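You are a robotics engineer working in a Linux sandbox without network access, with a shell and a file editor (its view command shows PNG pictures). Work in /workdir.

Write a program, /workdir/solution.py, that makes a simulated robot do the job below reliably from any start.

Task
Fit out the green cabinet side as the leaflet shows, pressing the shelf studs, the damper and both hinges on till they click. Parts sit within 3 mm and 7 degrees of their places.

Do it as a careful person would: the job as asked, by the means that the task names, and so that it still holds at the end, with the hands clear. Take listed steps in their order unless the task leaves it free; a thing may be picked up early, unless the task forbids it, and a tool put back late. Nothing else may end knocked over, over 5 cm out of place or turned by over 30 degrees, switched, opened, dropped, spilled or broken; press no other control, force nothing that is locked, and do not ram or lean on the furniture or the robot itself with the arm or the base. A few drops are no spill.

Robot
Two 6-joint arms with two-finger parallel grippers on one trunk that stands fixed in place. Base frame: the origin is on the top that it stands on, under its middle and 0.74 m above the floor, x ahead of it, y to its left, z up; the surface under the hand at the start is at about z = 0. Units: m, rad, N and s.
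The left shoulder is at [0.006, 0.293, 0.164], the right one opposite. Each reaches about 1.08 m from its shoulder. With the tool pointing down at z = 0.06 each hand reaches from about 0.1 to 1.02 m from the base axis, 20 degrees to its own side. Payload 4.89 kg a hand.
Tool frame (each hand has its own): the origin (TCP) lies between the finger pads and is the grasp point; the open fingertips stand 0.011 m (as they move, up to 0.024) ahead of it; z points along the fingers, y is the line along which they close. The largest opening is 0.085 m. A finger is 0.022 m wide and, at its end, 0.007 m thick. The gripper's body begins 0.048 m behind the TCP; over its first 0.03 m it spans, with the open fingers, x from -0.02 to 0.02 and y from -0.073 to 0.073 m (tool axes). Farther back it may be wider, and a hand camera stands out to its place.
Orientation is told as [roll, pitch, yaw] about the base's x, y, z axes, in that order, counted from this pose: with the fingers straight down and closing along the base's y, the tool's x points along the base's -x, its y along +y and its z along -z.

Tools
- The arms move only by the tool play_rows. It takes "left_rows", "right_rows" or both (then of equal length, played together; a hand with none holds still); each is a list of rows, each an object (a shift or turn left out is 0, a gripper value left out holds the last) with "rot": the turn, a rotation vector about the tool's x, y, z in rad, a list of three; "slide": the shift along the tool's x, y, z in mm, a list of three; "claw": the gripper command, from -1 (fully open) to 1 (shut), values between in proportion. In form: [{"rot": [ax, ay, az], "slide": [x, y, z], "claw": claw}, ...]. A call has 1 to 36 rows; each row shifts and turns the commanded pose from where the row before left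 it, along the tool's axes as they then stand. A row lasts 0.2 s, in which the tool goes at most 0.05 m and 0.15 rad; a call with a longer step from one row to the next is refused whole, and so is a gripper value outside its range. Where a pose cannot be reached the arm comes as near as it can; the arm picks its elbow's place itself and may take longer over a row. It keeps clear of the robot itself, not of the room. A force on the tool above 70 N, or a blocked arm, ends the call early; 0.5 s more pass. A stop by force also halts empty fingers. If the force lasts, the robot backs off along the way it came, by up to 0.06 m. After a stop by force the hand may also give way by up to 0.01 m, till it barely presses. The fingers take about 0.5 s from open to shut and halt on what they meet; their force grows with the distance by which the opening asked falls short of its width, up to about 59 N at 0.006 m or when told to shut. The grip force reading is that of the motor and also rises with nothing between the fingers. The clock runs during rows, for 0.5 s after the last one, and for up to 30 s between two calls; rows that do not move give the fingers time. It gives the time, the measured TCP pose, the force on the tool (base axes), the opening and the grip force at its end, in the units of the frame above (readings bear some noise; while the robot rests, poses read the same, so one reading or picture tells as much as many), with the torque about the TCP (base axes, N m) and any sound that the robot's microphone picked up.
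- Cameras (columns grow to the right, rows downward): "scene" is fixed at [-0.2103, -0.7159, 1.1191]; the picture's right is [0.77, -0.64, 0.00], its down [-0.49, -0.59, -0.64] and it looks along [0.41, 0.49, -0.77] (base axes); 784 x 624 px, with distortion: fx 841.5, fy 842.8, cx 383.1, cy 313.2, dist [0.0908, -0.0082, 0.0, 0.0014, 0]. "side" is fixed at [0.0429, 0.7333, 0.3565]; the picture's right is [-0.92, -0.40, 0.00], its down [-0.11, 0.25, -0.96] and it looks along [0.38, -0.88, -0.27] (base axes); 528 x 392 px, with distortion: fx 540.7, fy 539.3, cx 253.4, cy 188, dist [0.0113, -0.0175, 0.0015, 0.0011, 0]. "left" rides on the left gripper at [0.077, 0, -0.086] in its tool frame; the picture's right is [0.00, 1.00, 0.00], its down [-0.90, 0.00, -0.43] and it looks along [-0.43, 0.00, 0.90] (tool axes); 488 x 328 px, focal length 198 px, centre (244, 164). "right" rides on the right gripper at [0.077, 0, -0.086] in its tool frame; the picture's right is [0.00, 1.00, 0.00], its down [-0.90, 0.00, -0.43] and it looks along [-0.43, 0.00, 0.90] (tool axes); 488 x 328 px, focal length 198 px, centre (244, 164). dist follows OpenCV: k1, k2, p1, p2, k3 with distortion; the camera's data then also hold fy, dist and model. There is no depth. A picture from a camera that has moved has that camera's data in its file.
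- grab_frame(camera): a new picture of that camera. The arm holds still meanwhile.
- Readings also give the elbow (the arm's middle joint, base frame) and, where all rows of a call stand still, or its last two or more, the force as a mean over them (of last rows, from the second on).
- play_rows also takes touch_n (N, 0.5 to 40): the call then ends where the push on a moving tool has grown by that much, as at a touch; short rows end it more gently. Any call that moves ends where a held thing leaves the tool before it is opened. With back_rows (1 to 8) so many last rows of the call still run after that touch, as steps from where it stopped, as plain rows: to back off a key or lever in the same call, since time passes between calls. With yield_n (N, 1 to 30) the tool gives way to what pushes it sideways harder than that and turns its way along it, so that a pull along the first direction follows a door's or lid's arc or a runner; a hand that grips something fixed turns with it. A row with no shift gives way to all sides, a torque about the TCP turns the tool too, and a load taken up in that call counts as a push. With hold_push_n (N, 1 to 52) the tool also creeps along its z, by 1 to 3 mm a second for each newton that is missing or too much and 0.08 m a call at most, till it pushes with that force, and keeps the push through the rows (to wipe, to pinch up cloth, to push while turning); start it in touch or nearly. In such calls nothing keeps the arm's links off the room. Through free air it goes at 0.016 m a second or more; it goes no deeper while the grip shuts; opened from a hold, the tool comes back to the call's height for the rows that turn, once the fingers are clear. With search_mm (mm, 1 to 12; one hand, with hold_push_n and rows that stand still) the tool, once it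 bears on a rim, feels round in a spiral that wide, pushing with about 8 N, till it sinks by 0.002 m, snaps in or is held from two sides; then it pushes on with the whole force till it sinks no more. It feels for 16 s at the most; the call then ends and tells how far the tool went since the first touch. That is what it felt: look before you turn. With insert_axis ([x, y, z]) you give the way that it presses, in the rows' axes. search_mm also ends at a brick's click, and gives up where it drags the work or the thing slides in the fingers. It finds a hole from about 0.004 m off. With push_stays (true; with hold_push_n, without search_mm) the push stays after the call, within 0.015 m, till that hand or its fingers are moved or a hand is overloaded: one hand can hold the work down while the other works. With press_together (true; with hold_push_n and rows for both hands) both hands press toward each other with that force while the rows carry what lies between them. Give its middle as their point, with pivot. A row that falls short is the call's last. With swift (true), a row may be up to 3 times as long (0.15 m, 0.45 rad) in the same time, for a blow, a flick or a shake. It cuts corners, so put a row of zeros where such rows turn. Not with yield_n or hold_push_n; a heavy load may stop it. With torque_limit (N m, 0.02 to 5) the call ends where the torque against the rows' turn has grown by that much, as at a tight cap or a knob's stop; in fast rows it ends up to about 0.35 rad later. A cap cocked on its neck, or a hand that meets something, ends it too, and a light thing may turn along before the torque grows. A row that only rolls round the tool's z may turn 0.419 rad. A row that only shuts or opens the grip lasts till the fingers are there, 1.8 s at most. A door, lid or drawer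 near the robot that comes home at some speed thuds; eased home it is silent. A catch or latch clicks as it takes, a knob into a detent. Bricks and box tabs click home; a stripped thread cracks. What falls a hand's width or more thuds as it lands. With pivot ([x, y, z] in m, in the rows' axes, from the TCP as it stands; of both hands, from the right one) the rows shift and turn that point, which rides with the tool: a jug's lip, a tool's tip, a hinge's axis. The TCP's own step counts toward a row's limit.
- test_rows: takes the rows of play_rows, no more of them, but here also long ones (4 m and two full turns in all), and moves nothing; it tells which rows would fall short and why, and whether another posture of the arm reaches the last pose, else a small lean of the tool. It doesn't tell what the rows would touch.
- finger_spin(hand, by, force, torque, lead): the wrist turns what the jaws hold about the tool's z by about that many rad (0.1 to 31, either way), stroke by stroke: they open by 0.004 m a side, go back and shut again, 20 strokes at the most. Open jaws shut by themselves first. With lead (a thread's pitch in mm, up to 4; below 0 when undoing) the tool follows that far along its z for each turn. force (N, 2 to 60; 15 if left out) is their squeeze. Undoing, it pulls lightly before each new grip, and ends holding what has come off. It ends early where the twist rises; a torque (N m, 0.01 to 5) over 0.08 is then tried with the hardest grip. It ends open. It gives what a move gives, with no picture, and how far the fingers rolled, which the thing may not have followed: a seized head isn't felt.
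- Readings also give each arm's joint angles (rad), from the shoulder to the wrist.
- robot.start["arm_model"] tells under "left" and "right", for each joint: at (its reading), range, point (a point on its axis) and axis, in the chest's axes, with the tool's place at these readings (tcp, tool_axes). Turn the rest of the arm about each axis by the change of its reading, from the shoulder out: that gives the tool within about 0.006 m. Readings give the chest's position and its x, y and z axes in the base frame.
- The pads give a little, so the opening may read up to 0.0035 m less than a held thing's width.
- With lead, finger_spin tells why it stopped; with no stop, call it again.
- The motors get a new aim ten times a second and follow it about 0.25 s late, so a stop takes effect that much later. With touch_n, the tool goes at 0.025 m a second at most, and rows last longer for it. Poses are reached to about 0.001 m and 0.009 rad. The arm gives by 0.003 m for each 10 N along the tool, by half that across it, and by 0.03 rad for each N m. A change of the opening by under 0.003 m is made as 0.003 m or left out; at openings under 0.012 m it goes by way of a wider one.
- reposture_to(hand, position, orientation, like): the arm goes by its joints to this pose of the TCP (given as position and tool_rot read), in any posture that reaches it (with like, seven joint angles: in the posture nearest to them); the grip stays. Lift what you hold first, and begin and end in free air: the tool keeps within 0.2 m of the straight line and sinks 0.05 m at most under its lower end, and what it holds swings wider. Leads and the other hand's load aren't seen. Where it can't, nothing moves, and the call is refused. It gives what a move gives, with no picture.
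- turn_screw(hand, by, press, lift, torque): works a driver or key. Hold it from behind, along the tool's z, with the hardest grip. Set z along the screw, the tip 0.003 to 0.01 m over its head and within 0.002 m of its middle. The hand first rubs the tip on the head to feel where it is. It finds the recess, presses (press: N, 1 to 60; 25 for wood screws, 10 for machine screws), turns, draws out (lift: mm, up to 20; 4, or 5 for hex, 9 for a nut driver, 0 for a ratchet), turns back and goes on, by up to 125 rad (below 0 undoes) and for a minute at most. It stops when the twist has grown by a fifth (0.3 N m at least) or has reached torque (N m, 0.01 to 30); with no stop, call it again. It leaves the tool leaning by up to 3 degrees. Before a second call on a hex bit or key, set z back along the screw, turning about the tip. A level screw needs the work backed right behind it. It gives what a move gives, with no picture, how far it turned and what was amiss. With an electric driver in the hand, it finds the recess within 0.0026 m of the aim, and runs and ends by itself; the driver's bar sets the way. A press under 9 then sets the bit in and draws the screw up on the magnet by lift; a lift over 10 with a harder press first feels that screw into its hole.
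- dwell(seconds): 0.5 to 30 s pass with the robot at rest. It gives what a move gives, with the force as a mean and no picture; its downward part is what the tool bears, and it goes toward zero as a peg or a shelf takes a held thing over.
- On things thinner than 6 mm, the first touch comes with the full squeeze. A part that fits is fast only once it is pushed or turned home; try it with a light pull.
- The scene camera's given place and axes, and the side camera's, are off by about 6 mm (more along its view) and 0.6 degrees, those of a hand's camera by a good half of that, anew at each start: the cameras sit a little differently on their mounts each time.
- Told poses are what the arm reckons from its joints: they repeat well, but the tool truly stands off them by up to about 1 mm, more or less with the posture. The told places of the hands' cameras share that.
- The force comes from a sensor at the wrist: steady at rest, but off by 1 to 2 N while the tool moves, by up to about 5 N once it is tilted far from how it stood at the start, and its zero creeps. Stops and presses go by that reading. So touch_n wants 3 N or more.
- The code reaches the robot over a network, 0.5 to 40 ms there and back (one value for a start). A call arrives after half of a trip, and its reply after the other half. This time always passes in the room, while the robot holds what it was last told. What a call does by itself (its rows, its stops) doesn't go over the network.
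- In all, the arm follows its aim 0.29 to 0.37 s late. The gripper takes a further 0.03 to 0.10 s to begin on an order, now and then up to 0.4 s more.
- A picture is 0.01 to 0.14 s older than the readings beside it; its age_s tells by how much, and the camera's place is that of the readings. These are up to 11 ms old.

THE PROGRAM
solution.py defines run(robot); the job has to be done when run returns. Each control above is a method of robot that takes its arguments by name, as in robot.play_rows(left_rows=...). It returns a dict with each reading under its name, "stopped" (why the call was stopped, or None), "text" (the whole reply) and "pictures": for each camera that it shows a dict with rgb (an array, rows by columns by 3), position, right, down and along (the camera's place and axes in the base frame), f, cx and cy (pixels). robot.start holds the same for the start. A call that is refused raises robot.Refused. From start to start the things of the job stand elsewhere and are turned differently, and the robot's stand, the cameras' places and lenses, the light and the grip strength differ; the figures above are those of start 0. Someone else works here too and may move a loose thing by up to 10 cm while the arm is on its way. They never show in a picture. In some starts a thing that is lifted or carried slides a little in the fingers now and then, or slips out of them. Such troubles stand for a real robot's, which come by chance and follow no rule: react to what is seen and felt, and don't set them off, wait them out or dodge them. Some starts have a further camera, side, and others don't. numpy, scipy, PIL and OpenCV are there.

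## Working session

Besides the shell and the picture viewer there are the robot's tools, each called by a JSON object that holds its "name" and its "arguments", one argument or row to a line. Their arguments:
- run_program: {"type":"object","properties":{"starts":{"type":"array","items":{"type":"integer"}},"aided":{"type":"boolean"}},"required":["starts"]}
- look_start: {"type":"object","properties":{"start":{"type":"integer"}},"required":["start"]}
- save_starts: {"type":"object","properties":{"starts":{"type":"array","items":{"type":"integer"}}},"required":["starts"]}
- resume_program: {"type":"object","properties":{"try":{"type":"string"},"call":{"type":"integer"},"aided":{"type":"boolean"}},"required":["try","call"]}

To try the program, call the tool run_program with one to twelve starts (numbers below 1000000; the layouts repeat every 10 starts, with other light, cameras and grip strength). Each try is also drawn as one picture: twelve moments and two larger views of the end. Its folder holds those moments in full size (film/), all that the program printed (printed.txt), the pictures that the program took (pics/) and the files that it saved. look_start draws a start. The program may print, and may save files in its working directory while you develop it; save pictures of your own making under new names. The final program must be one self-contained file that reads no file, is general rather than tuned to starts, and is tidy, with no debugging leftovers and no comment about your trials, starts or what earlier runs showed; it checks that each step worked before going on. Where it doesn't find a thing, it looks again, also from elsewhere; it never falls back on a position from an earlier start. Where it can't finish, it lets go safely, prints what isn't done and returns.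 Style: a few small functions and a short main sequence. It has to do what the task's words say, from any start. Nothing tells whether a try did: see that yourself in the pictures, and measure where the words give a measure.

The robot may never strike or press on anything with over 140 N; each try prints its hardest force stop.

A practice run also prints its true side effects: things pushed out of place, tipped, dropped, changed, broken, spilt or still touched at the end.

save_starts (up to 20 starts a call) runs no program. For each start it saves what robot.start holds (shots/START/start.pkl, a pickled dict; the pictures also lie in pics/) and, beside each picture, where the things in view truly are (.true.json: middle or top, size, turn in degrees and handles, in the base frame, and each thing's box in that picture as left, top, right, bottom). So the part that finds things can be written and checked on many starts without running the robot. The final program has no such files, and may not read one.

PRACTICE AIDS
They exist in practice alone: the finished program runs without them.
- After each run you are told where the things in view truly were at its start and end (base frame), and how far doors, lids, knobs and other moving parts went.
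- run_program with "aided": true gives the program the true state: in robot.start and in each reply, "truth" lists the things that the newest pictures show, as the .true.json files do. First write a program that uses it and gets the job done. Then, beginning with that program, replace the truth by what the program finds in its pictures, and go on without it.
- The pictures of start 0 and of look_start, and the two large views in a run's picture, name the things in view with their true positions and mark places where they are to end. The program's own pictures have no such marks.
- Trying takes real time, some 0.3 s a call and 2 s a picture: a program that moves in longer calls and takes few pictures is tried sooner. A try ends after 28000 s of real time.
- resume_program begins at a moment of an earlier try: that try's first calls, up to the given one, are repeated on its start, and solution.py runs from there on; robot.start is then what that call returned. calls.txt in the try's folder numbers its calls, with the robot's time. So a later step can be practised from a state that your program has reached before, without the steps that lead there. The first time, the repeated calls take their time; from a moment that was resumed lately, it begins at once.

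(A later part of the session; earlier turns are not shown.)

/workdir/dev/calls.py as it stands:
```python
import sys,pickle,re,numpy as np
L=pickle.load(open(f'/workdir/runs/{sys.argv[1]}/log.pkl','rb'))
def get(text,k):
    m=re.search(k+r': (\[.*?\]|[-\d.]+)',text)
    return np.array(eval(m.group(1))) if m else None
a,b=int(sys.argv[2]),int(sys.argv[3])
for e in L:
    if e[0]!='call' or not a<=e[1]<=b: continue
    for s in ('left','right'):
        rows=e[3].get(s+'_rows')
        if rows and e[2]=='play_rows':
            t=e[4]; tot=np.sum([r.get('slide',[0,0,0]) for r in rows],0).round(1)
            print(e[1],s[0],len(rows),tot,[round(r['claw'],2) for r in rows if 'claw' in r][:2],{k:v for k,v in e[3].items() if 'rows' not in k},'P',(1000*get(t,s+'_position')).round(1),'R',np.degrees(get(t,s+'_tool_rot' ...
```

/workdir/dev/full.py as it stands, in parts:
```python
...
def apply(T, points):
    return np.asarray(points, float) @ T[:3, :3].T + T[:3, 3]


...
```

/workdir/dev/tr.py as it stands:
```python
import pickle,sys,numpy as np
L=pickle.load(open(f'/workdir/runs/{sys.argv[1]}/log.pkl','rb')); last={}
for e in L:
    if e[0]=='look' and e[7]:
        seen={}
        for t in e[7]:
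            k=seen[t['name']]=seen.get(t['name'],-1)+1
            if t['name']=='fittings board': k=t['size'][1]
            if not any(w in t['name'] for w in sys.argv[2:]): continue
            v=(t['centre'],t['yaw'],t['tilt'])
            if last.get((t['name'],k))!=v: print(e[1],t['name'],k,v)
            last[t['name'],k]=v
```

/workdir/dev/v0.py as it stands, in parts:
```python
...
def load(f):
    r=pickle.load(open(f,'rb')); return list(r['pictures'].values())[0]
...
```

{"name": "run_program", "arguments": {
  "starts": [51,60,61,62,63,64,66,68],
  "aided": true
}}

```text
start 51: the program ran to its end; ended at 290 s after 184 calls; force stops 1, the hardest at 83 N; side effects: none; picture: runs/017_start51/film.png
truly, at the start (base frame, m): hinge plate middle [0.225, 0.229, 0.018], turned -83.0 degrees; beech dowel middle [0.301, 0.223, 0.022], turned -83.0 degrees; hinge plate middle [0.174, -0.339, 0.018], turned -86.0 degrees; beech dowel middle [0.248, -0.318, 0.022], turned -86.0 degrees; cabinet hinge middle [0.243, 0.312, 0.03], turned -83.0 degrees; shelf stud middle [0.296, 0.264, 0.019], turned -83.0 degrees; cabinet hinge middle [0.209, -0.417, 0.03], turned -86.0 degrees; shelf stud middle [0.251, -0.36, 0.019], turned -86.0 degrees; door damper middle [0.297, -0.335, 0.02], turned -86.0 degrees; leaflet middle [0.628, -0.017, 0.133], turned -84.0 degrees; screw box middle [0.68, -0.64, 0.024], turned -73.0 degrees
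truly, at the end (base frame, m): hinge plate middle [0.225, 0.229, 0.018], turned -83.0 degrees; beech dowel middle [0.407, 0.068, 0.024], turned -90.0 degrees; hinge plate middle [0.171, -0.339, 0.018], turned -84.0 degrees; beech dowel middle [0.349, -0.317, 0.004], turned 20.0 degrees; cabinet hinge middle [0.243, 0.312, 0.03], turned -83.0 degrees; cabinet hinge middle [0.208, -0.415, 0.03], turned -84.0 degrees; shelf stud middle [0.248, -0.357, 0.019], turned -84.0 degrees; door damper middle [0.293, -0.33, 0.02], turned -84.0 degrees; fittings board middle [0.237, -0.366, 0.018], turned -84.0 degrees; screw box middle [0.68, -0.64, 0.024], turned -73.0 degrees
mount the dowel from the right board - it slipped out of the fingers
mount the dowel from the right board - the fingers missed it
mount the dowel from the right board - something was in the way of the fingers
mount the dowel from the right board - it lay in a corner and has to be put down in the open first
mount the dowel from the right board - something was in the way of the fingers
mount the dowel from the right board - it lay in a corner and has to be put down in the open first
mount the dowel from the right board - something was in the way of the fingers
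Not mounted: the dowel from the right board, the shelf stud from the right board, the shelf stud from the left board, the damper from the right board, the hinge plate from the right board, the hinge plate from the left board, the hinge from the left board, the hinge from the right board
real 273 cpu 29

start 60: the program ran to its end; ended at 604 s after 384 calls; force stops 0; side effects: none; picture: runs/017_start60/film.png
truly, at the start (base frame, m): hinge plate middle [0.357, 0.182, 0.018], turned -62.0 degrees; beech dowel middle [0.431, 0.203, 0.022], turned -62.0 degrees; hinge plate middle [0.344, -0.398, 0.018], turned -83.0 degrees; beech dowel middle [0.417, -0.373, 0.022], turned -83.0 degrees; cabinet hinge middle [0.345, 0.266, 0.03], turned -62.0 degrees; shelf stud middle [0.411, 0.24, 0.019], turned -62.0 degrees; cabinet hinge middle [0.382, -0.474, 0.03], turned -83.0 degrees; shelf stud middle [0.421, -0.415, 0.019], turned -83.0 degrees; door damper middle [0.466, -0.388, 0.02], turned -83.0 degrees; leaflet middle [0.659, -0.049, 0.133], turned -92.0 degrees; fittings board middle [0.41, -0.424, 0.018], turned -83.0 degrees; fittings board middle [0.369, 0.227, 0.018], turned -62.0 degrees; screw box middle [0.68, -0.64, 0.024], turned -73.0 degrees
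truly, at the end (base frame, m): hinge plate middle [0.288, 0.025, 0.02], turned -90.0 degrees; beech dowel middle [0.407, 0.068, 0.024], turned -58.0 degrees; hinge plate middle [0.288, -0.185, 0.02], turned -90.0 degrees; beech dowel middle [0.408, -0.229, 0.024], turned -53.0 degrees; cabinet hinge middle [0.265, 0.025, 0.026], turned -90.0 degrees; shelf stud middle [0.295, -0.028, 0.021], turned -57.0 degrees; cabinet hinge middle [0.265, -0.185, 0.026], turned -90.0 degrees; shelf stud middle [0.407, -0.028, 0.021], turned 121.0 degrees; door damper middle [0.279, -0.11, 0.022], turned -90.0 degrees; fittings board middle [0.411, -0.425, 0.018], turned -83.0 degrees; screw box middle [0.68, -0.64, 0.024], turned -73.0 degrees
mount the dowel from the right board - it slipped out of the fingers
mount the dowel from the right board - the fingers missed it
mount the dowel from the right board - the fingers missed it
mount the shelf stud from the right board - it slipped out of the fingers
mount the hinge from the right board - it slipped out of the fingers
All parts are mounted.
real 543 cpu 60

start 61: the program ran to its end; ended at 701 s after 406 calls; force stops 0; side effects: none; picture: runs/017_start61/film.png
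truly, at the start (base frame, m): hinge plate middle [0.225, 0.229, 0.018], turned -83.0 degrees; beech dowel middle [0.301, 0.223, 0.022], turned -83.0 degrees; hinge plate middle [0.174, -0.339, 0.018], turned -86.0 degrees; beech dowel middle [0.248, -0.318, 0.022], turned -86.0 degrees; cabinet hinge middle [0.243, 0.312, 0.03], turned -83.0 degrees; shelf stud middle [0.296, 0.264, 0.019], turned -83.0 degrees; cabinet hinge middle [0.209, -0.417, 0.03], turned -86.0 degrees; shelf stud middle [0.251, -0.36, 0.019], turned -86.0 degrees; door damper middle [0.297, -0.335, 0.02], turned -86.0 degrees; leaflet middle [0.628, -0.017, 0.133], turned -84.0 degrees; screw box middle [0.68, -0.64, 0.024], turned -73.0 degrees
truly, at the end (base frame, m): hinge plate middle [0.288, 0.025, 0.02], turned -90.0 degrees; hinge plate middle [0.288, -0.185, 0.02], turned -90.0 degrees; beech dowel middle [0.407, -0.228, 0.024], turned -59.0 degrees; cabinet hinge middle [0.265, 0.025, 0.026], turned -90.0 degrees; shelf stud middle [0.295, -0.028, 0.021], turned 0.0 degrees; cabinet hinge middle [0.265, -0.185, 0.026], turned -90.0 degrees; shelf stud middle [0.407, -0.028, 0.021], turned -120.0 degrees; door damper middle [0.279, -0.11, 0.022], turned -90.0 degrees; fittings board middle [0.24, -0.368, 0.018], turned -86.0 degrees; screw box middle [0.68, -0.64, 0.024], turned -73.0 degrees
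mount the dowel from the left board - it slipped out of the fingers
mount the shelf stud from the left board - it slipped out of the fingers
mount the shelf stud from the left board - it slipped out of the fingers
mount the hinge from the right board - it slipped out of the fingers
All parts are mounted.
real 595 cpu 40

start 62: the program ran to its end; ended at 654 s after 339 calls; force stops 0; side effects: none; picture: runs/017_start62/film.png
truly, at the start (base frame, m): hinge plate middle [0.169, 0.192, 0.018], turned -91.0 degrees; beech dowel middle [0.243, 0.175, 0.022], turned -91.0 degrees; hinge plate middle [0.261, -0.388, 0.018], turned -87.0 degrees; beech dowel middle [0.336, -0.369, 0.022], turned -87.0 degrees; cabinet hinge middle [0.2, 0.272, 0.03], turned -91.0 degrees; shelf stud middle [0.244, 0.217, 0.019], turned -91.0 degrees; cabinet hinge middle [0.294, -0.467, 0.03], turned -87.0 degrees; shelf stud middle [0.338, -0.41, 0.019], turned -87.0 degrees; door damper middle [0.384, -0.386, 0.02], turned -87.0 degrees; leaflet middle [0.63, -0.115, 0.133], turned -80.0 degrees; screw box middle [0.68, -0.64, 0.024], turned -73.0 degrees; fittings board middle [0.326, -0.419, 0.018], turned -87.0 degrees
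truly, at the end (base frame, m): hinge plate middle [0.288, 0.025, 0.02], turned -90.0 degrees; beech dowel middle [0.408, 0.068, 0.024], turned -101.0 degrees; hinge plate middle [0.288, -0.185, 0.02], turned -90.0 degrees; beech dowel middle [0.407, -0.228, 0.024], turned -60.0 degrees; cabinet hinge middle [0.297, 0.09, 0.034], turned 147.0 degrees; shelf stud middle [0.295, -0.028, 0.021], turned -90.0 degrees; cabinet hinge middle [0.294, -0.467, 0.03], turned -87.0 degrees; shelf stud middle [0.407, -0.028, 0.021], turned -7.0 degrees; door damper middle [0.278, -0.11, 0.022], turned -90.0 degrees; fittings board middle [0.326, -0.419, 0.018], turned -87.0 degrees; screw box middle [0.68, -0.64, 0.024], turned -73.0 degrees
mount the dowel from the left board - it slipped out of the fingers
mount the shelf stud from the right board - it slipped out of the fingers
mount the hinge from the left board - it slipped out of the fingers
mount the hinge from the left board - the left arm fell short
mount the hinge from the left board - the left arm fell short
mount the hinge from the left board - the left arm fell short
mount the hinge from the left board - the left arm fell short
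mount the hinge from the left board - the left arm fell short
mount the hinge from the left board - the left arm fell short
Not mounted: the hinge from the left board, the hinge from the right board
real 586 cpu 94

start 63: the program ran to its end; ended at 264 s after 172 calls; force stops 0; side effects: none; picture: runs/017_start63/film.png
truly, at the start (base frame, m): hinge plate middle [0.169, 0.199, 0.018], turned -85.0 degrees; beech dowel middle [0.245, 0.189, 0.022], turned -85.0 degrees; hinge plate middle [0.278, -0.332, 0.018], turned -87.0 degrees; beech dowel middle [0.352, -0.312, 0.022], turned -87.0 degrees; cabinet hinge middle [0.191, 0.281, 0.03], turned -85.0 degrees; shelf stud middle [0.242, 0.231, 0.019], turned -85.0 degrees; cabinet hinge middle [0.311, -0.41, 0.03], turned -87.0 degrees; shelf stud middle [0.354, -0.354, 0.019], turned -87.0 degrees; door damper middle [0.4, -0.329, 0.02], turned -87.0 degrees; leaflet middle [0.652, -0.17, 0.133], turned -99.0 degrees; fittings board middle [0.342, -0.362, 0.018], turned -87.0 degrees; screw box middle [0.68, -0.64, 0.024], turned -73.0 degrees
truly, at the end (base frame, m): hinge plate middle [0.169, 0.199, 0.018], turned -85.0 degrees; beech dowel middle [0.408, 0.068, 0.024], turned -79.0 degrees; hinge plate middle [0.278, -0.332, 0.018], turned -87.0 degrees; beech dowel middle [0.402, -0.262, 0.004], turned -73.0 degrees; cabinet hinge middle [0.191, 0.281, 0.03], turned -85.0 degrees; shelf stud middle [0.242, 0.231, 0.019], turned -85.0 degrees; cabinet hinge middle [0.311, -0.41, 0.03], turned -87.0 degrees; shelf stud middle [0.354, -0.354, 0.019], turned -87.0 degrees; door damper middle [0.4, -0.329, 0.02], turned -87.0 degrees; fittings board middle [0.342, -0.362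, 0.018], turned -87.0 degrees; screw box middle [0.68, -0.64, 0.024], turned -73.0 degrees
mount the dowel from the right board - it slipped out of the fingers
mount the dowel from the right board - something was in the way of the fingers
mount the dowel from the right board - something was in the way of the fingers
mount the dowel from the right board - something was in the way of the fingers
mount the dowel from the right board - something was in the way of the fingers
mount the dowel from the right board - something was in the way of the fingers
mount the dowel from the right board - something was in the way of the fingers
Not mounted: the dowel from the right board, the shelf stud from the right board, the shelf stud from the left board, the damper from the right board, the hinge plate from the right board, the hinge plate from the left board, the hinge from the left board, the hinge from the right board
real 235 cpu 30

start 64: the program ran to its end; ended at 595 s after 341 calls; force stops 0; side effects: none; picture: runs/017_start64/film.png
truly, at the start (base frame, m): hinge plate middle [0.36, 0.228, 0.018], turned -61.0 degrees; beech dowel middle [0.433, 0.25, 0.022], turned -61.0 degrees; hinge plate middle [0.267, -0.366, 0.018], turned -74.0 degrees; beech dowel middle [0.334, -0.33, 0.022], turned -74.0 degrees; cabinet hinge middle [0.347, 0.312, 0.03], turned -61.0 degrees; shelf stud middle [0.413, 0.287, 0.019], turned -61.0 degrees; cabinet hinge middle [0.317, -0.435, 0.03], turned -74.0 degrees; shelf stud middle [0.346, -0.37, 0.019], turned -74.0 degrees; door damper middle [0.386, -0.336, 0.02], turned -74.0 degrees; leaflet middle [0.633, -0.016, 0.133], turned -81.0 degrees; fittings board middle [0.337, -0.381, 0.018], turned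 -74.0 degrees; screw box middle [0.68, -0.64, 0.024], turned -73.0 degrees
truly, at the end (base frame, m): hinge plate middle [0.36, 0.228, 0.018], turned -61.0 degrees; beech dowel middle [0.407, 0.068, 0.024], turned -60.0 degrees; hinge plate middle [0.267, -0.366, 0.018], turned -74.0 degrees; beech dowel middle [0.407, -0.228, 0.024], turned -57.0 degrees; cabinet hinge middle [0.347, 0.312, 0.03], turned -61.0 degrees; shelf stud middle [0.295, -0.028, 0.021], turned -85.0 degrees; cabinet hinge middle [0.317, -0.435, 0.03], turned -74.0 degrees; shelf stud middle [0.407, -0.028, 0.021], turned 77.0 degrees; door damper middle [0.493, -0.284, 0.008], turned 134.0 degrees; fittings board middle [0.336, -0.381, 0.018], turned -74.0 degrees; screw box middle [0.68, -0.64, 0.024], turned -73.0 degrees; fittings board middle [0.371, 0.273, 0.018], turned -61.0 degrees
mount the shelf stud from the right board - it slipped out of the fingers
mount the shelf stud from the left board - it slipped out of the fingers
mount the damper from the right board - it slipped out of the fingers
mount the damper from the right board - it lay in a corner and has to be put down in the open first
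mount the damper from the right board - it lay in a corner and has to be put down in the open first
mount the damper from the right board - it lay in a corner and has to be put down in the open first
mount the damper from the right board - it lay in a corner and has to be put down in the open first
mount the damper from the right board - it lay in a corner and has to be put down in the open first
mount the damper from the right board - it lay in a corner and has to be put down in the open first
Not mounted: the damper from the right board, the hinge plate from the right board, the hinge plate from the left board, the hinge from the left board, the hinge from the right board
real 545 cpu 97

start 66: the program ran to its end; ended at 665 s after 393 calls; force stops 0; side effects: none; picture: runs/017_start66/film.png
truly, at the start (base frame, m): hinge plate middle [0.116, 0.192, 0.018], turned -112.0 degrees; beech dowel middle [0.18, 0.15, 0.022], turned -112.0 degrees; hinge plate middle [0.301, -0.357, 0.018], turned -71.0 degrees; beech dowel middle [0.366, -0.317, 0.022], turned -71.0 degrees; cabinet hinge middle [0.172, 0.256, 0.03], turned -112.0 degrees; shelf stud middle [0.195, 0.189, 0.019], turned -112.0 degrees; cabinet hinge middle [0.355, -0.423, 0.03], turned -71.0 degrees; shelf stud middle [0.38, -0.356, 0.019], turned -71.0 degrees; door damper middle [0.417, -0.32, 0.02], turned -71.0 degrees; fittings board middle [0.371, -0.368, 0.018], turned -71.0 degrees; leaflet middle [0.639, -0.098, 0.133], turned -97.0 degrees; screw box middle [0.68, -0.64, 0.024], turned -73.0 degrees
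truly, at the end (base frame, m): hinge plate middle [0.288, 0.025, 0.02], turned -90.0 degrees; beech dowel middle [0.408, 0.068, 0.024], turned -109.0 degrees; hinge plate middle [0.288, -0.185, 0.02], turned -90.0 degrees; beech dowel middle [0.408, -0.228, 0.024], turned -56.0 degrees; cabinet hinge middle [0.265, 0.025, 0.026], turned -90.0 degrees; shelf stud middle [0.295, -0.028, 0.021], turned -104.0 degrees; cabinet hinge middle [0.265, -0.185, 0.026], turned -91.0 degrees; shelf stud middle [0.407, -0.028, 0.021], turned 60.0 degrees; door damper middle [0.278, -0.11, 0.022], turned -90.0 degrees; fittings board middle [0.371, -0.368, 0.018], turned -71.0 degrees; screw box middle [0.68, -0.64, 0.024], turned -73.0 degrees
mount the dowel from the left board - it slipped out of the fingers
mount the dowel from the left board - it lay in a corner and has to be put down in the open first
mount the dowel from the left board - it lay in a corner and has to be put down in the open first
mount the dowel from the left board - it lay in a corner and has to be put down in the open first
mount the hinge plate from the left board - it slipped out of the fingers
mount the hinge from the left board - it slipped out of the fingers
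All parts are mounted.
real 586 cpu 45

start 68: the program ran to its end; ended at 529 s after 321 calls; force stops 0; side effects: none; picture: runs/017_start68/film.png
truly, at the start (base frame, m): hinge plate middle [0.211, 0.233, 0.018], turned -90.0 degrees; beech dowel middle [0.286, 0.217, 0.022], turned -90.0 degrees; hinge plate middle [0.309, -0.402, 0.018], turned -86.0 degrees; beech dowel middle [0.383, -0.381, 0.022], turned -86.0 degrees; cabinet hinge middle [0.241, 0.313, 0.03], turned -90.0 degrees; shelf stud middle [0.286, 0.259, 0.019], turned -90.0 degrees; cabinet hinge middle [0.343, -0.48, 0.03], turned -86.0 degrees; shelf stud middle [0.386, -0.423, 0.019], turned -86.0 degrees; door damper middle [0.432, -0.398, 0.02], turned -86.0 degrees; leaflet middle [0.629, -0.069, 0.133], turned -71.0 degrees; screw box middle [0.68, -0.64, 0.024], turned -73.0 degrees; fittings board middle [0.374, -0.432, 0.018], turned -86.0 degrees; fittings board middle [0.243, 0.267, 0.018], turned -90.0 degrees
truly, at the end (base frame, m): hinge plate middle [0.288, 0.025, 0.02], turned -90.0 degrees; beech dowel middle [0.407, 0.068, 0.024], turned -90.0 degrees; hinge plate middle [0.288, -0.185, 0.02], turned -90.0 degrees; beech dowel middle [0.407, -0.229, 0.024], turned -177.0 degrees; cabinet hinge middle [0.265, 0.025, 0.026], turned -90.0 degrees; shelf stud middle [0.295, -0.028, 0.021], turned -90.0 degrees; cabinet hinge middle [0.265, -0.185, 0.026], turned -90.0 degrees; shelf stud middle [0.407, -0.028, 0.021], turned 60.0 degrees; door damper middle [0.278, -0.11, 0.022], turned -90.0 degrees; fittings board middle [0.375, -0.431, 0.018], turned -86.0 degrees; screw box middle [0.68, -0.64, 0.024], turned -73.0 degrees
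mount the dowel from the right board - it slipped out of the fingers
mount the hinge from the left board - it slipped out of the fingers
mount the hinge from the right board - it slipped out of the fingers
All parts are mounted.
real 461 cpu 40
```

```bash
cd /workdir; f(){ echo "== $1"; grep -E " (found|grasp|check|TROUBLE|hand over) " runs/017_start$1/notes.txt | awk -v a=$2 -v b=$3 '{n=substr($1,2)+0} n>=a&&n<=b' | cut -c1-110; }; f 51 70 135; grep -n "83 N" runs/017_start51/calls.txt | head -1 | cut -c1-200; f 63 65 115; f 60 65 115;  f 62 270 305; python3 dev/tr.py 017_start60 dowel;  python3 dev/tr.py 017_start62 "cabinet hinge"; python3 - <<'E'
import pickle
for s in (51,62):
    L=pickle.load(open(f'/workdir/runs/017_start{s}/log.pkl','rb')); k=0
    for e in L:
        if e[0]=='call' and ('passed its limit' in e[4] or s==62 and 'out of reach' in e[4]) and k<3: k+=1; print(s,e[1],[l[:260] for l in e[4].split('\n') if 'limit' in l or 'reach' in l])
E
```

```text
== 51
[80 139s] found [361.4, -319.1, 3.9] r[-89.8, -21.2, 21.4] 0.82 86.09
[80 139s] grasp (183.78 right [20.9, 0.0, -11.0] r[-0.0, -90.0, -0.0])
[82 143s] check [0.1, -0.0, -0.3] r[0.0, 0.0, -0.0] 0.77
[87 152s] TROUBLE the fingers missed it
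[99 164s] found [348.0, -312.0, 4.2] r[-19.7, 116.2, -113.3] 0.83 67.41
[99 164s] grasp (317.16 right [20.9, 0.0, -11.0] r[-0.0, -90.0, -0.0])
[101 168s] check [-0.0, -0.2, 0.1] r[0.0, -0.0, 0.0] 0.63
[104 174s] TROUBLE something was in the way of the fingers
[116 186s] found [352.4, -322.2, 3.3] r[22.8, -115.0, -116.7] 0.83 67.65
[116 186s] grasp (327.66 right [8.0, -20.0, 5.5] r[0.0, 127.3, 127.3])
[118 189s] check [0.0, -0.0, -0.0] r[0.0, 0.0, 0.0] 0.90
[124 200s] TROUBLE it lay in a corner and has to be put down in the open first
== 63
[69 133s] TROUBLE it slipped out of the fingers
[81 143s] found [395.9, -263.7, 5.0] r[-76.0, 56.9, -55.7] 0.82 72.90
[81 143s] grasp (369.67 right [20.9, 0.0, -11.0] r[-0.0, -90.0, -0.0])
[83 146s] check [-0.0, 0.1, -0.0] r[-0.0, 0.0, -0.0] 0.84
[86 151s] TROUBLE something was in the way of the fingers
[98 162s] found [395.7, -263.8, 4.7] r[-74.4, 55.7, -55.9] 0.85 75.57
[98 162s] grasp (406.72 right [20.9, 0.0, -11.0] r[-0.0, -90.0, -0.0])
[100 165s] check [-0.0, 0.3, 0.1] r[0.0, 0.0, -0.0] 0.85
[102 170s] TROUBLE something was in the way of the fingers
[114 181s] found [396.0, -263.7, 4.5] r[59.6, 81.6, 81.9] 0.81 71.27
[114 181s] grasp (410.27 right [20.9, 0.0, -11.0] r[-0.0, -90.0, -0.0])
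== 60
[65 111s] TROUBLE it slipped out of the fingers
[77 122s] found [333.3, -268.9, 24.1] r[70.4, -69.2, -69.6] 0.52 37.63
[77 122s] grasp (84.51 right [20.9, 0.0, -11.0] r[-0.0, -90.0, -0.0])
[79 124s] check [0.1, -0.3, -0.1] r[0.0, 0.0, -0.0] 0.47
[84 131s] TROUBLE the fingers missed it
[96 142s] found [332.5, -248.7, 24.0] r[72.2, -70.9, -68.2] 0.54 40.87
[96 142s] grasp (97.17 right [20.9, 0.0, -11.0] r[-0.0, -90.0, -0.0])
[98 145s] check [-0.1, -0.1, 0.3] r[-0.0, -0.0, 0.0] 0.52
[103 152s] TROUBLE the fingers missed it
[115 163s] found [417.0, -372.9, 15.3] r[-2.5, -3.6, 176.9] 0.75 51.48
[115 163s] grasp (-46.36 right [0.0, 0.0, 32.0] r[0.0, 180.0, 0.0])
== 62
[287 525s] found [193.2, 299.9, 35.7] r[9.4, 9.3, 177.7] 0.25 -47.31
[303 570s] found [303.9, 106.7, 13.1] r[-37.5, -7.4, 83.7] 0.38 88.89
5 beech dowel 0 ([0.431, 0.203, 0.022], -62.0, 0)
5 beech dowel 1 ([0.417, -0.373, 0.022], -83.0, 0)
56 beech dowel 0 ([0.407, 0.068, 0.024], -58.0, 2)
69 beech dowel 1 ([0.417, -0.373, 0.022], -69.0, 0)
140 beech dowel 1 ([0.408, -0.228, 0.024], -52.0, 3)
153 beech dowel 1 ([0.407, -0.228, 0.024], -52.0, 3)
181 beech dowel 1 ([0.408, -0.229, 0.024], -53.0, 7)
5 cabinet hinge 0 ([0.2, 0.272, 0.03], -91.0, 0)
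5 cabinet hinge 1 ([0.294, -0.467, 0.03], -87.0, 0)
266 cabinet hinge 0 ([0.297, 0.09, 0.034], 147.0, 126)
51 86 ['stopped in row 1 (right hand): the force on the tool passed its limit at 83 N (the readings are from after the stop); the commanded pose is now the measured one']
62 315 ['left hand out of reach, approached as far as the arm can: row 2 (row 2: the arm would meet the other arm; short by 0.027 m and 0.052 rad)']
62 322 ['left hand out of reach, approached as far as the arm can: row 1 (row 1: the arm would meet the other arm; short by 0.018 m and 0.0 rad)']
62 325 ['left hand out of reach, approached as far as the arm can: row 1 (row 1: the arm would meet the other arm; short by 0.04 m and 0.0 rad)']
```

```bash
cd /workdir; grep -h -B1 -A1 " searched " runs/017*/notes.txt | grep -v "^--" | sed -E 's/stopped in row [0-9]+ \((left|right) hand\)://; s/; the commanded.*//; s/^\[[0-9]+ [0-9]+s\] //' | paste - - - | cut -c1-220
```

```text
push [-0.3, 0.7, 7.1]	searched [-0.1, 0.5, -0.2] [1.1, -0.5, 1.1]  it sank and bears again, or is held from two sides	pushed [-0.1, 0.5, -0.2] [1.1, -0.5, 1.1]
push [-0.3, 0.7, 3.8]	searched [0.1, 1.6, 0.5] [-0.1, -0.4, 0.7]  it sank and bears again, or is held from two sides	pushed [0.1, 1.6, 0.5] [-0.1, -0.4, 0.7]
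push [-0.0, 0.1, 8.8]	searched [0.6, 1.1, 3.8] [-0.5, 0.8, 0.6]  it sank and bears again, or is held from two sides	pushed [0.7, 1.2, 1.1] [1.4, 0.4, 22.2]
push [-0.1, -0.3, 7.8]	searched [2.0, -0.5, 3.3] [-5.6, 4.6, 11.2] None	pushed [1.7, -0.1, 2.0] [-0.8, 0.4, 23.7]
push [1.0, -0.1, 7.1]	searched [2.9, 0.5, 2.6] [0.6, -9.0, 5.0] None	pushed [2.6, -0.3, 0.5] [1.4, -0.3, 21.8]
push [-0.7, -0.0, 7.3]	searched [-1.6, 1.4, 5.1] [0.7, -1.0, 0.9]  it sank and bears again, or is held from two sides	pushed [-1.6, 0.8, -0.3] [-2.1, 0.1, 22.8]
push [0.4, 0.0, 11.8]	searched [2.7, -0.2, -0.1] [0.4, 0.6, 0.9]  it sank and bears again, or is held from two sides	pushed [2.7, -0.2, -0.1] [0.4, 0.6, 0.9]
push [0.2, -0.4, 7.0]	searched [1.3, -1.9, 2.8] [4.5, 15.7, 4.8] None	pushed [1.9, 0.5, -0.2] [0.5, 1.6, 23.2]
```

```bash
cd /workdir; python3 dev/calls.py 017_start51 83 87 | cut -c1-150; python3 dev/calls.py 017_start62 308 316 | cut -c1-100; python3 dev/tr.py 017_start60 stud; grep -E "^\[1[5-9][0-9] " runs/017_start60/notes.txt | grep -v guess | cut -c1-120 | head -12; cat > dev/tilt.py <<'E'
import sys,pickle,glob,collections
T=collections.defaultdict(collections.Counter)
for d in sorted(sum((glob.glob('/workdir/runs/'+p) for p in sys.argv[1:]),[])):
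    L=pickle.load(open(d+'/log.pkl','rb')); last={}
    for e in L:
        if e[0]=='look' and e[7]:
            for t in e[7]:
                for p in ((.407,.068),(.407,-.228),(.295,-.028),(.407,-.028),(.278,-.11),(.288,.025),(.288,-.185),(.265,.025),(.265,-.185)):
                    if abs(t['centre'][0]-p[0])+abs(t['centre'][1]-p[1])<.005: last[p]=t
    for t in last.values(): T[t['name']][min(t['tilt'],180-t['tilt'])]+=1
for k,v in T.items(): print(k,sorted(v.items()))
E
python3 dev/tilt.py '01[12]*'; python3 dev/tilt.py '01[567]*'
```

```text
83 r 1 [0 0 0] [0.6] {} P [ 378.4 -321.4   75.3] R [-15.4  -1.5 -63.4] F [-0.5  1.7  0.1] M [-0.22 -0.04  0.08] w 17.3 0.1 
84 r 12 [ 0.3  5.4 33.3] [] {'touch_n': 7} P [ 375.5 -323.4   42. ] R [-15.5  -1.5 -62.9] F [-1.2  1.7  0. ] M [-0.21 -0.14  0.08] w 17.3 0.2 
85 r 7 [-0.1 -0.1 18.2] [] {'touch_n': 7} P [ 372.2 -326.    27. ] R [-15.5  -1.4 -62.9] F [-0.6  1.4  1. ] M [-0.21 -0.12  0.07] w 17.3 0.0 stopped i
86 r 1 [0 0 0] [1.0] {} P [ 373.5 -325.6   28.8] R [-15.5  -1.4 -62.9] F [-0.8  1.   0.1] M [-0.13 -0.11  0.05] w 0.0 32.9 stops so far: 1, the hardes
87 r 1 [0 0 0] [0.74] {} P [ 373.4 -325.6   29.3] R [-15.5  -1.4 -62.9] F [-0.7  0.9 -0.1] M [-0.11 -0.08  0.04] w 10.7 0.0 stops so far: 1, the harde
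309 r 10 [ -66.5 -371.4   -0.6] [-1.0] {} P [ 346.5 -420.4  166.8] R [-0.4  0.2  0.2] F [0.  0.2 1.4
311 r 3 [-0.4 80.2  1.4] [-1.0] {} P [ 346.8 -339.9  165.1] R [ 0.  -0.1 -0.3] F [0.1 0.1 0.8] M [ 0
313 r 26 [-487.1 -852.9 -134.9] [] {} P [-349.4 -708.2  298.9] R [   0.     0.  -160.5] F [-0.5  0.5
314 l 36 [-416.8 -823.5  128.8] [-1.0] {} P [ 201.7 -330.7  172.7] R [ 1.000e-01  0.000e+00 -1.055e+
315 l 3 [-59.4 -72.6   7.1] [] {} P [ 139.9 -356.2  167.1] R [ 0.000e+00 -1.000e-01 -1.117e+02] F [-
316 l 2 [0. 0. 0.] [] {} P [ 140.  -356.2  167.1] R [   0.    -0.2 -111.7] F [ 0.1  0.6 -0.6] M [-0.
5 shelf stud 0 ([0.411, 0.24, 0.019], -62.0, 0)
5 shelf stud 1 ([0.421, -0.415, 0.019], -83.0, 0)
56 shelf stud 0 ([0.411, 0.239, 0.019], -62.0, 0)
153 shelf stud 1 ([0.422, -0.219, 0.024], -45.0, 90)
181 shelf stud 1 ([0.349, -0.099, 0.289], 65.0, 1)
206 shelf stud 1 ([0.407, -0.028, 0.021], 121.0, 0)
233 shelf stud 0 ([0.295, -0.028, 0.021], -57.0, 0)
[150 215s] ===== the shelf stud from the right board loose
[170 246s] found [420.8, -222.2, 23.8] r[39.8, 101.6, 101.8] 0.68 77.75
[170 246s] grasp (133.99 right [20.2, 0.0, -6.5] r[-0.0, -90.0, -0.0])
[172 252s] check [0.1, -0.5, -0.4] r[-0.0, -0.0, 0.0] 0.73
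[178 260s] hand over -986.57 right -1.44 [0.0, 0.0, 31.2] r[0.0, 180.0, 0.0]
[181 271s] check [0.5, -0.5, 0.2] r[0.0, 0.0, -0.0] 0.74
[193 292s] touch [0.3, 0.5, 1.8]
[194 294s] push [0.4, 0.6, 0.9]
[194 294s] pushed [0.4, 0.6, 0.9] [-1.1, 1.5, 10.7]
beech dowel [(0, 1), (1, 11), (2, 19), (3, 6), (4, 3)]
shelf stud [(0, 40)]
door damper [(0, 20)]
hinge plate [(0, 37)]
cabinet hinge [(0, 32)]
beech dowel [(0, 2), (1, 13), (2, 8), (3, 8), (4, 6), (5, 6), (7, 1)]
shelf stud [(0, 40)]
door damper [(0, 19)]
hinge plate [(0, 38)]
cabinet hinge [(0, 36)]
```

```bash
cd /workdir/dev; cat > tilt2.py <<'E'
import sys,pickle,glob,numpy as np
from full import *
for d in sorted(sum((glob.glob('/workdir/runs/'+p) for p in sys.argv[2:]),[])):
    L=pickle.load(open(d+'/log.pkl','rb')); o=[]
    for e in L:
        if e[0]=='look': lk=e
        if e[0]!='note': continue
        n=e[2]
        if n[0]=='=====': name=n[1]; o=[n[2][0]]
        if n[0] in('touch','searched','pushed'): o.append(n[0][0]+'%.1f,%.1f,%.1f'%tuple(n[1][:3,3]))
        if n[0]=='press': pr='P%d %.1f,%.1f,%.1f F%.0f,%.0f'%(n[1],*n[2][:3,3],*n[3][:2])
        if n[0]=='seated' and 'dowel' in name:
            t=min([t for t in lk[7] if 'dowel' in t['name']] or [dict(centre=[0,0,0],tilt=-1)],key=lambda t:abs(1000*t['centre'][1]-lk[3][1,3])); tl=min(t['tilt'],180-t['tilt'])
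            if tl>=int(sys.argv[1]) or tl==0: print(d[-11:-8]+d[-2:],name.split()[4][0],'tilt',tl,*o,pr,'top seen',apply(n[1],[0,0,22])[:2].round(1))
E
python3 tilt2.py 3 '01[567]*'
```

```text
/01t1 r tilt 5 w t-0.1,0.2,8.7 p0.0,-0.6,4.9 P34 1.0,-1.6,0.2 F-3,1 top seen [ 1.4 -1.1]
01520 l tilt 4 w t0.3,-0.6,9.4 p0.3,-0.5,5.0 P34 1.6,-1.4,-0.8 F-2,1 top seen [ 0.7 -0.7]
01520 r tilt 3 w t-0.0,0.5,9.6 p-0.1,0.5,4.0 P34 1.1,0.0,-0.3 F0,2 top seen [0.9 0.5]
01521 r tilt 5 w t-0.1,-0.6,8.1 p-0.1,-0.9,4.5 P34 1.2,-1.0,-1.1 F-2,1 top seen [ 0.3 -1.5]
01525 l tilt 5 w t0.3,0.4,9.3 p0.3,0.2,5.9 P34 0.9,-1.8,-1.2 F-2,-0 top seen [ 0.4 -1.4]
/01t6 l tilt 3 w t0.7,0.5,8.7 p0.9,0.7,1.3 P34 0.6,-0.5,-1.4 F-3,0 top seen [ 0.4 -0.3]
/01t8 l tilt 3 w t-0.5,-0.5,8.5 p-0.7,-0.5,3.8 P34 1.2,-0.7,-0.8 F2,-1 top seen [ 0.3 -0.4]
01650 l tilt 3 w t0.4,0.3,8.6 p-0.0,0.5,3.7 P34 1.4,-0.9,-0.7 F1,2 top seen [ 0.3 -0.9]
01650 r tilt 3 l t0.4,-0.3,7.6 p0.2,0.3,-0.3 P16 -0.2,0.2,-0.6 F-1,2 top seen [ 0.4 -0.9]
01652 l tilt 4 w t0.2,-0.1,8.9 p0.3,-0.4,4.4 P34 0.7,-1.9,-1.2 F-0,1 top seen [ 0.4 -1.5]
01652 r tilt 0 w t0.8,0.1,8.4 p0.7,-0.2,3.6 P34 0.8,-0.3,-0.7 F-1,-1 top seen [-0.2  0.1]
01654 l tilt 5 l t0.6,-0.1,8.1 p0.3,0.0,3.9 P34 1.6,1.2,0.1 F-1,0 top seen [0.5 1.4]
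01655 r tilt 3 w t0.1,-0.2,8.5 p-0.2,-0.4,2.1 P25 1.4,0.1,0.1 F0,0 top seen [ 0.6 -0.1]
01657 l tilt 4 w t-0.4,-0.3,9.5 p-0.0,-0.1,3.0 P34 1.5,-1.6,-0.5 F-0,2 top seen [ 0.5 -1. ]
01657 r tilt 3 w t0.3,-0.5,9.0 p0.9,-0.4,4.8 P34 0.5,-0.2,-0.0 F-2,1 top seen [ 0.4 -0.1]
01659 l tilt 0 w t0.6,-0.0,8.2 p0.5,0.4,-0.8 P16 -0.2,-0.7,-1.2 F1,-1 top seen [-0.4 -0.3]
01760 r tilt 3 l t0.3,0.0,5.4 p0.3,0.1,-0.3 P16 0.2,0.4,-0.5 F-1,-0 top seen [ 0.1 -0.2]
01761 l tilt 5 l t0.2,-0.1,8.8 s0.6,1.1,3.8 p0.7,1.2,1.1 P34 0.4,0.4,-0.6 F0,0 top seen [0.5 1.2]
01762 l tilt 5 l t0.1,-0.6,10.2 s2.0,-0.5,3.3 p1.7,-0.1,2.0 P25 -0.7,0.4,0.2 F-0,-0 top seen [1.  0.1]
01763 l tilt 4 w t0.3,-0.1,7.7 s2.9,0.5,2.6 p2.6,-0.3,0.5 P34 -0.5,-0.5,-1.1 F-4,1 top seen [ 0.9 -0.7]
01766 l tilt 4 l t0.3,0.1,11.9 s2.7,-0.2,-0.1 p2.7,-0.2,-0.1 P16 0.7,0.3,-0.1 F0,1 top seen [0.4 0.8]
01766 r tilt 4 w t0.1,-0.1,8.1 s1.3,-1.9,2.8 p1.9,0.5,-0.2 P25 0.3,0.2,-0.1 F1,-2 top seen [0.7 0.5]
01768 r tilt 3 l t0.2,-0.6,8.6 p-0.4,0.5,-0.5 P16 0.4,-1.3,-0.5 F-1,0 top seen [ 0.6 -0.8]
```

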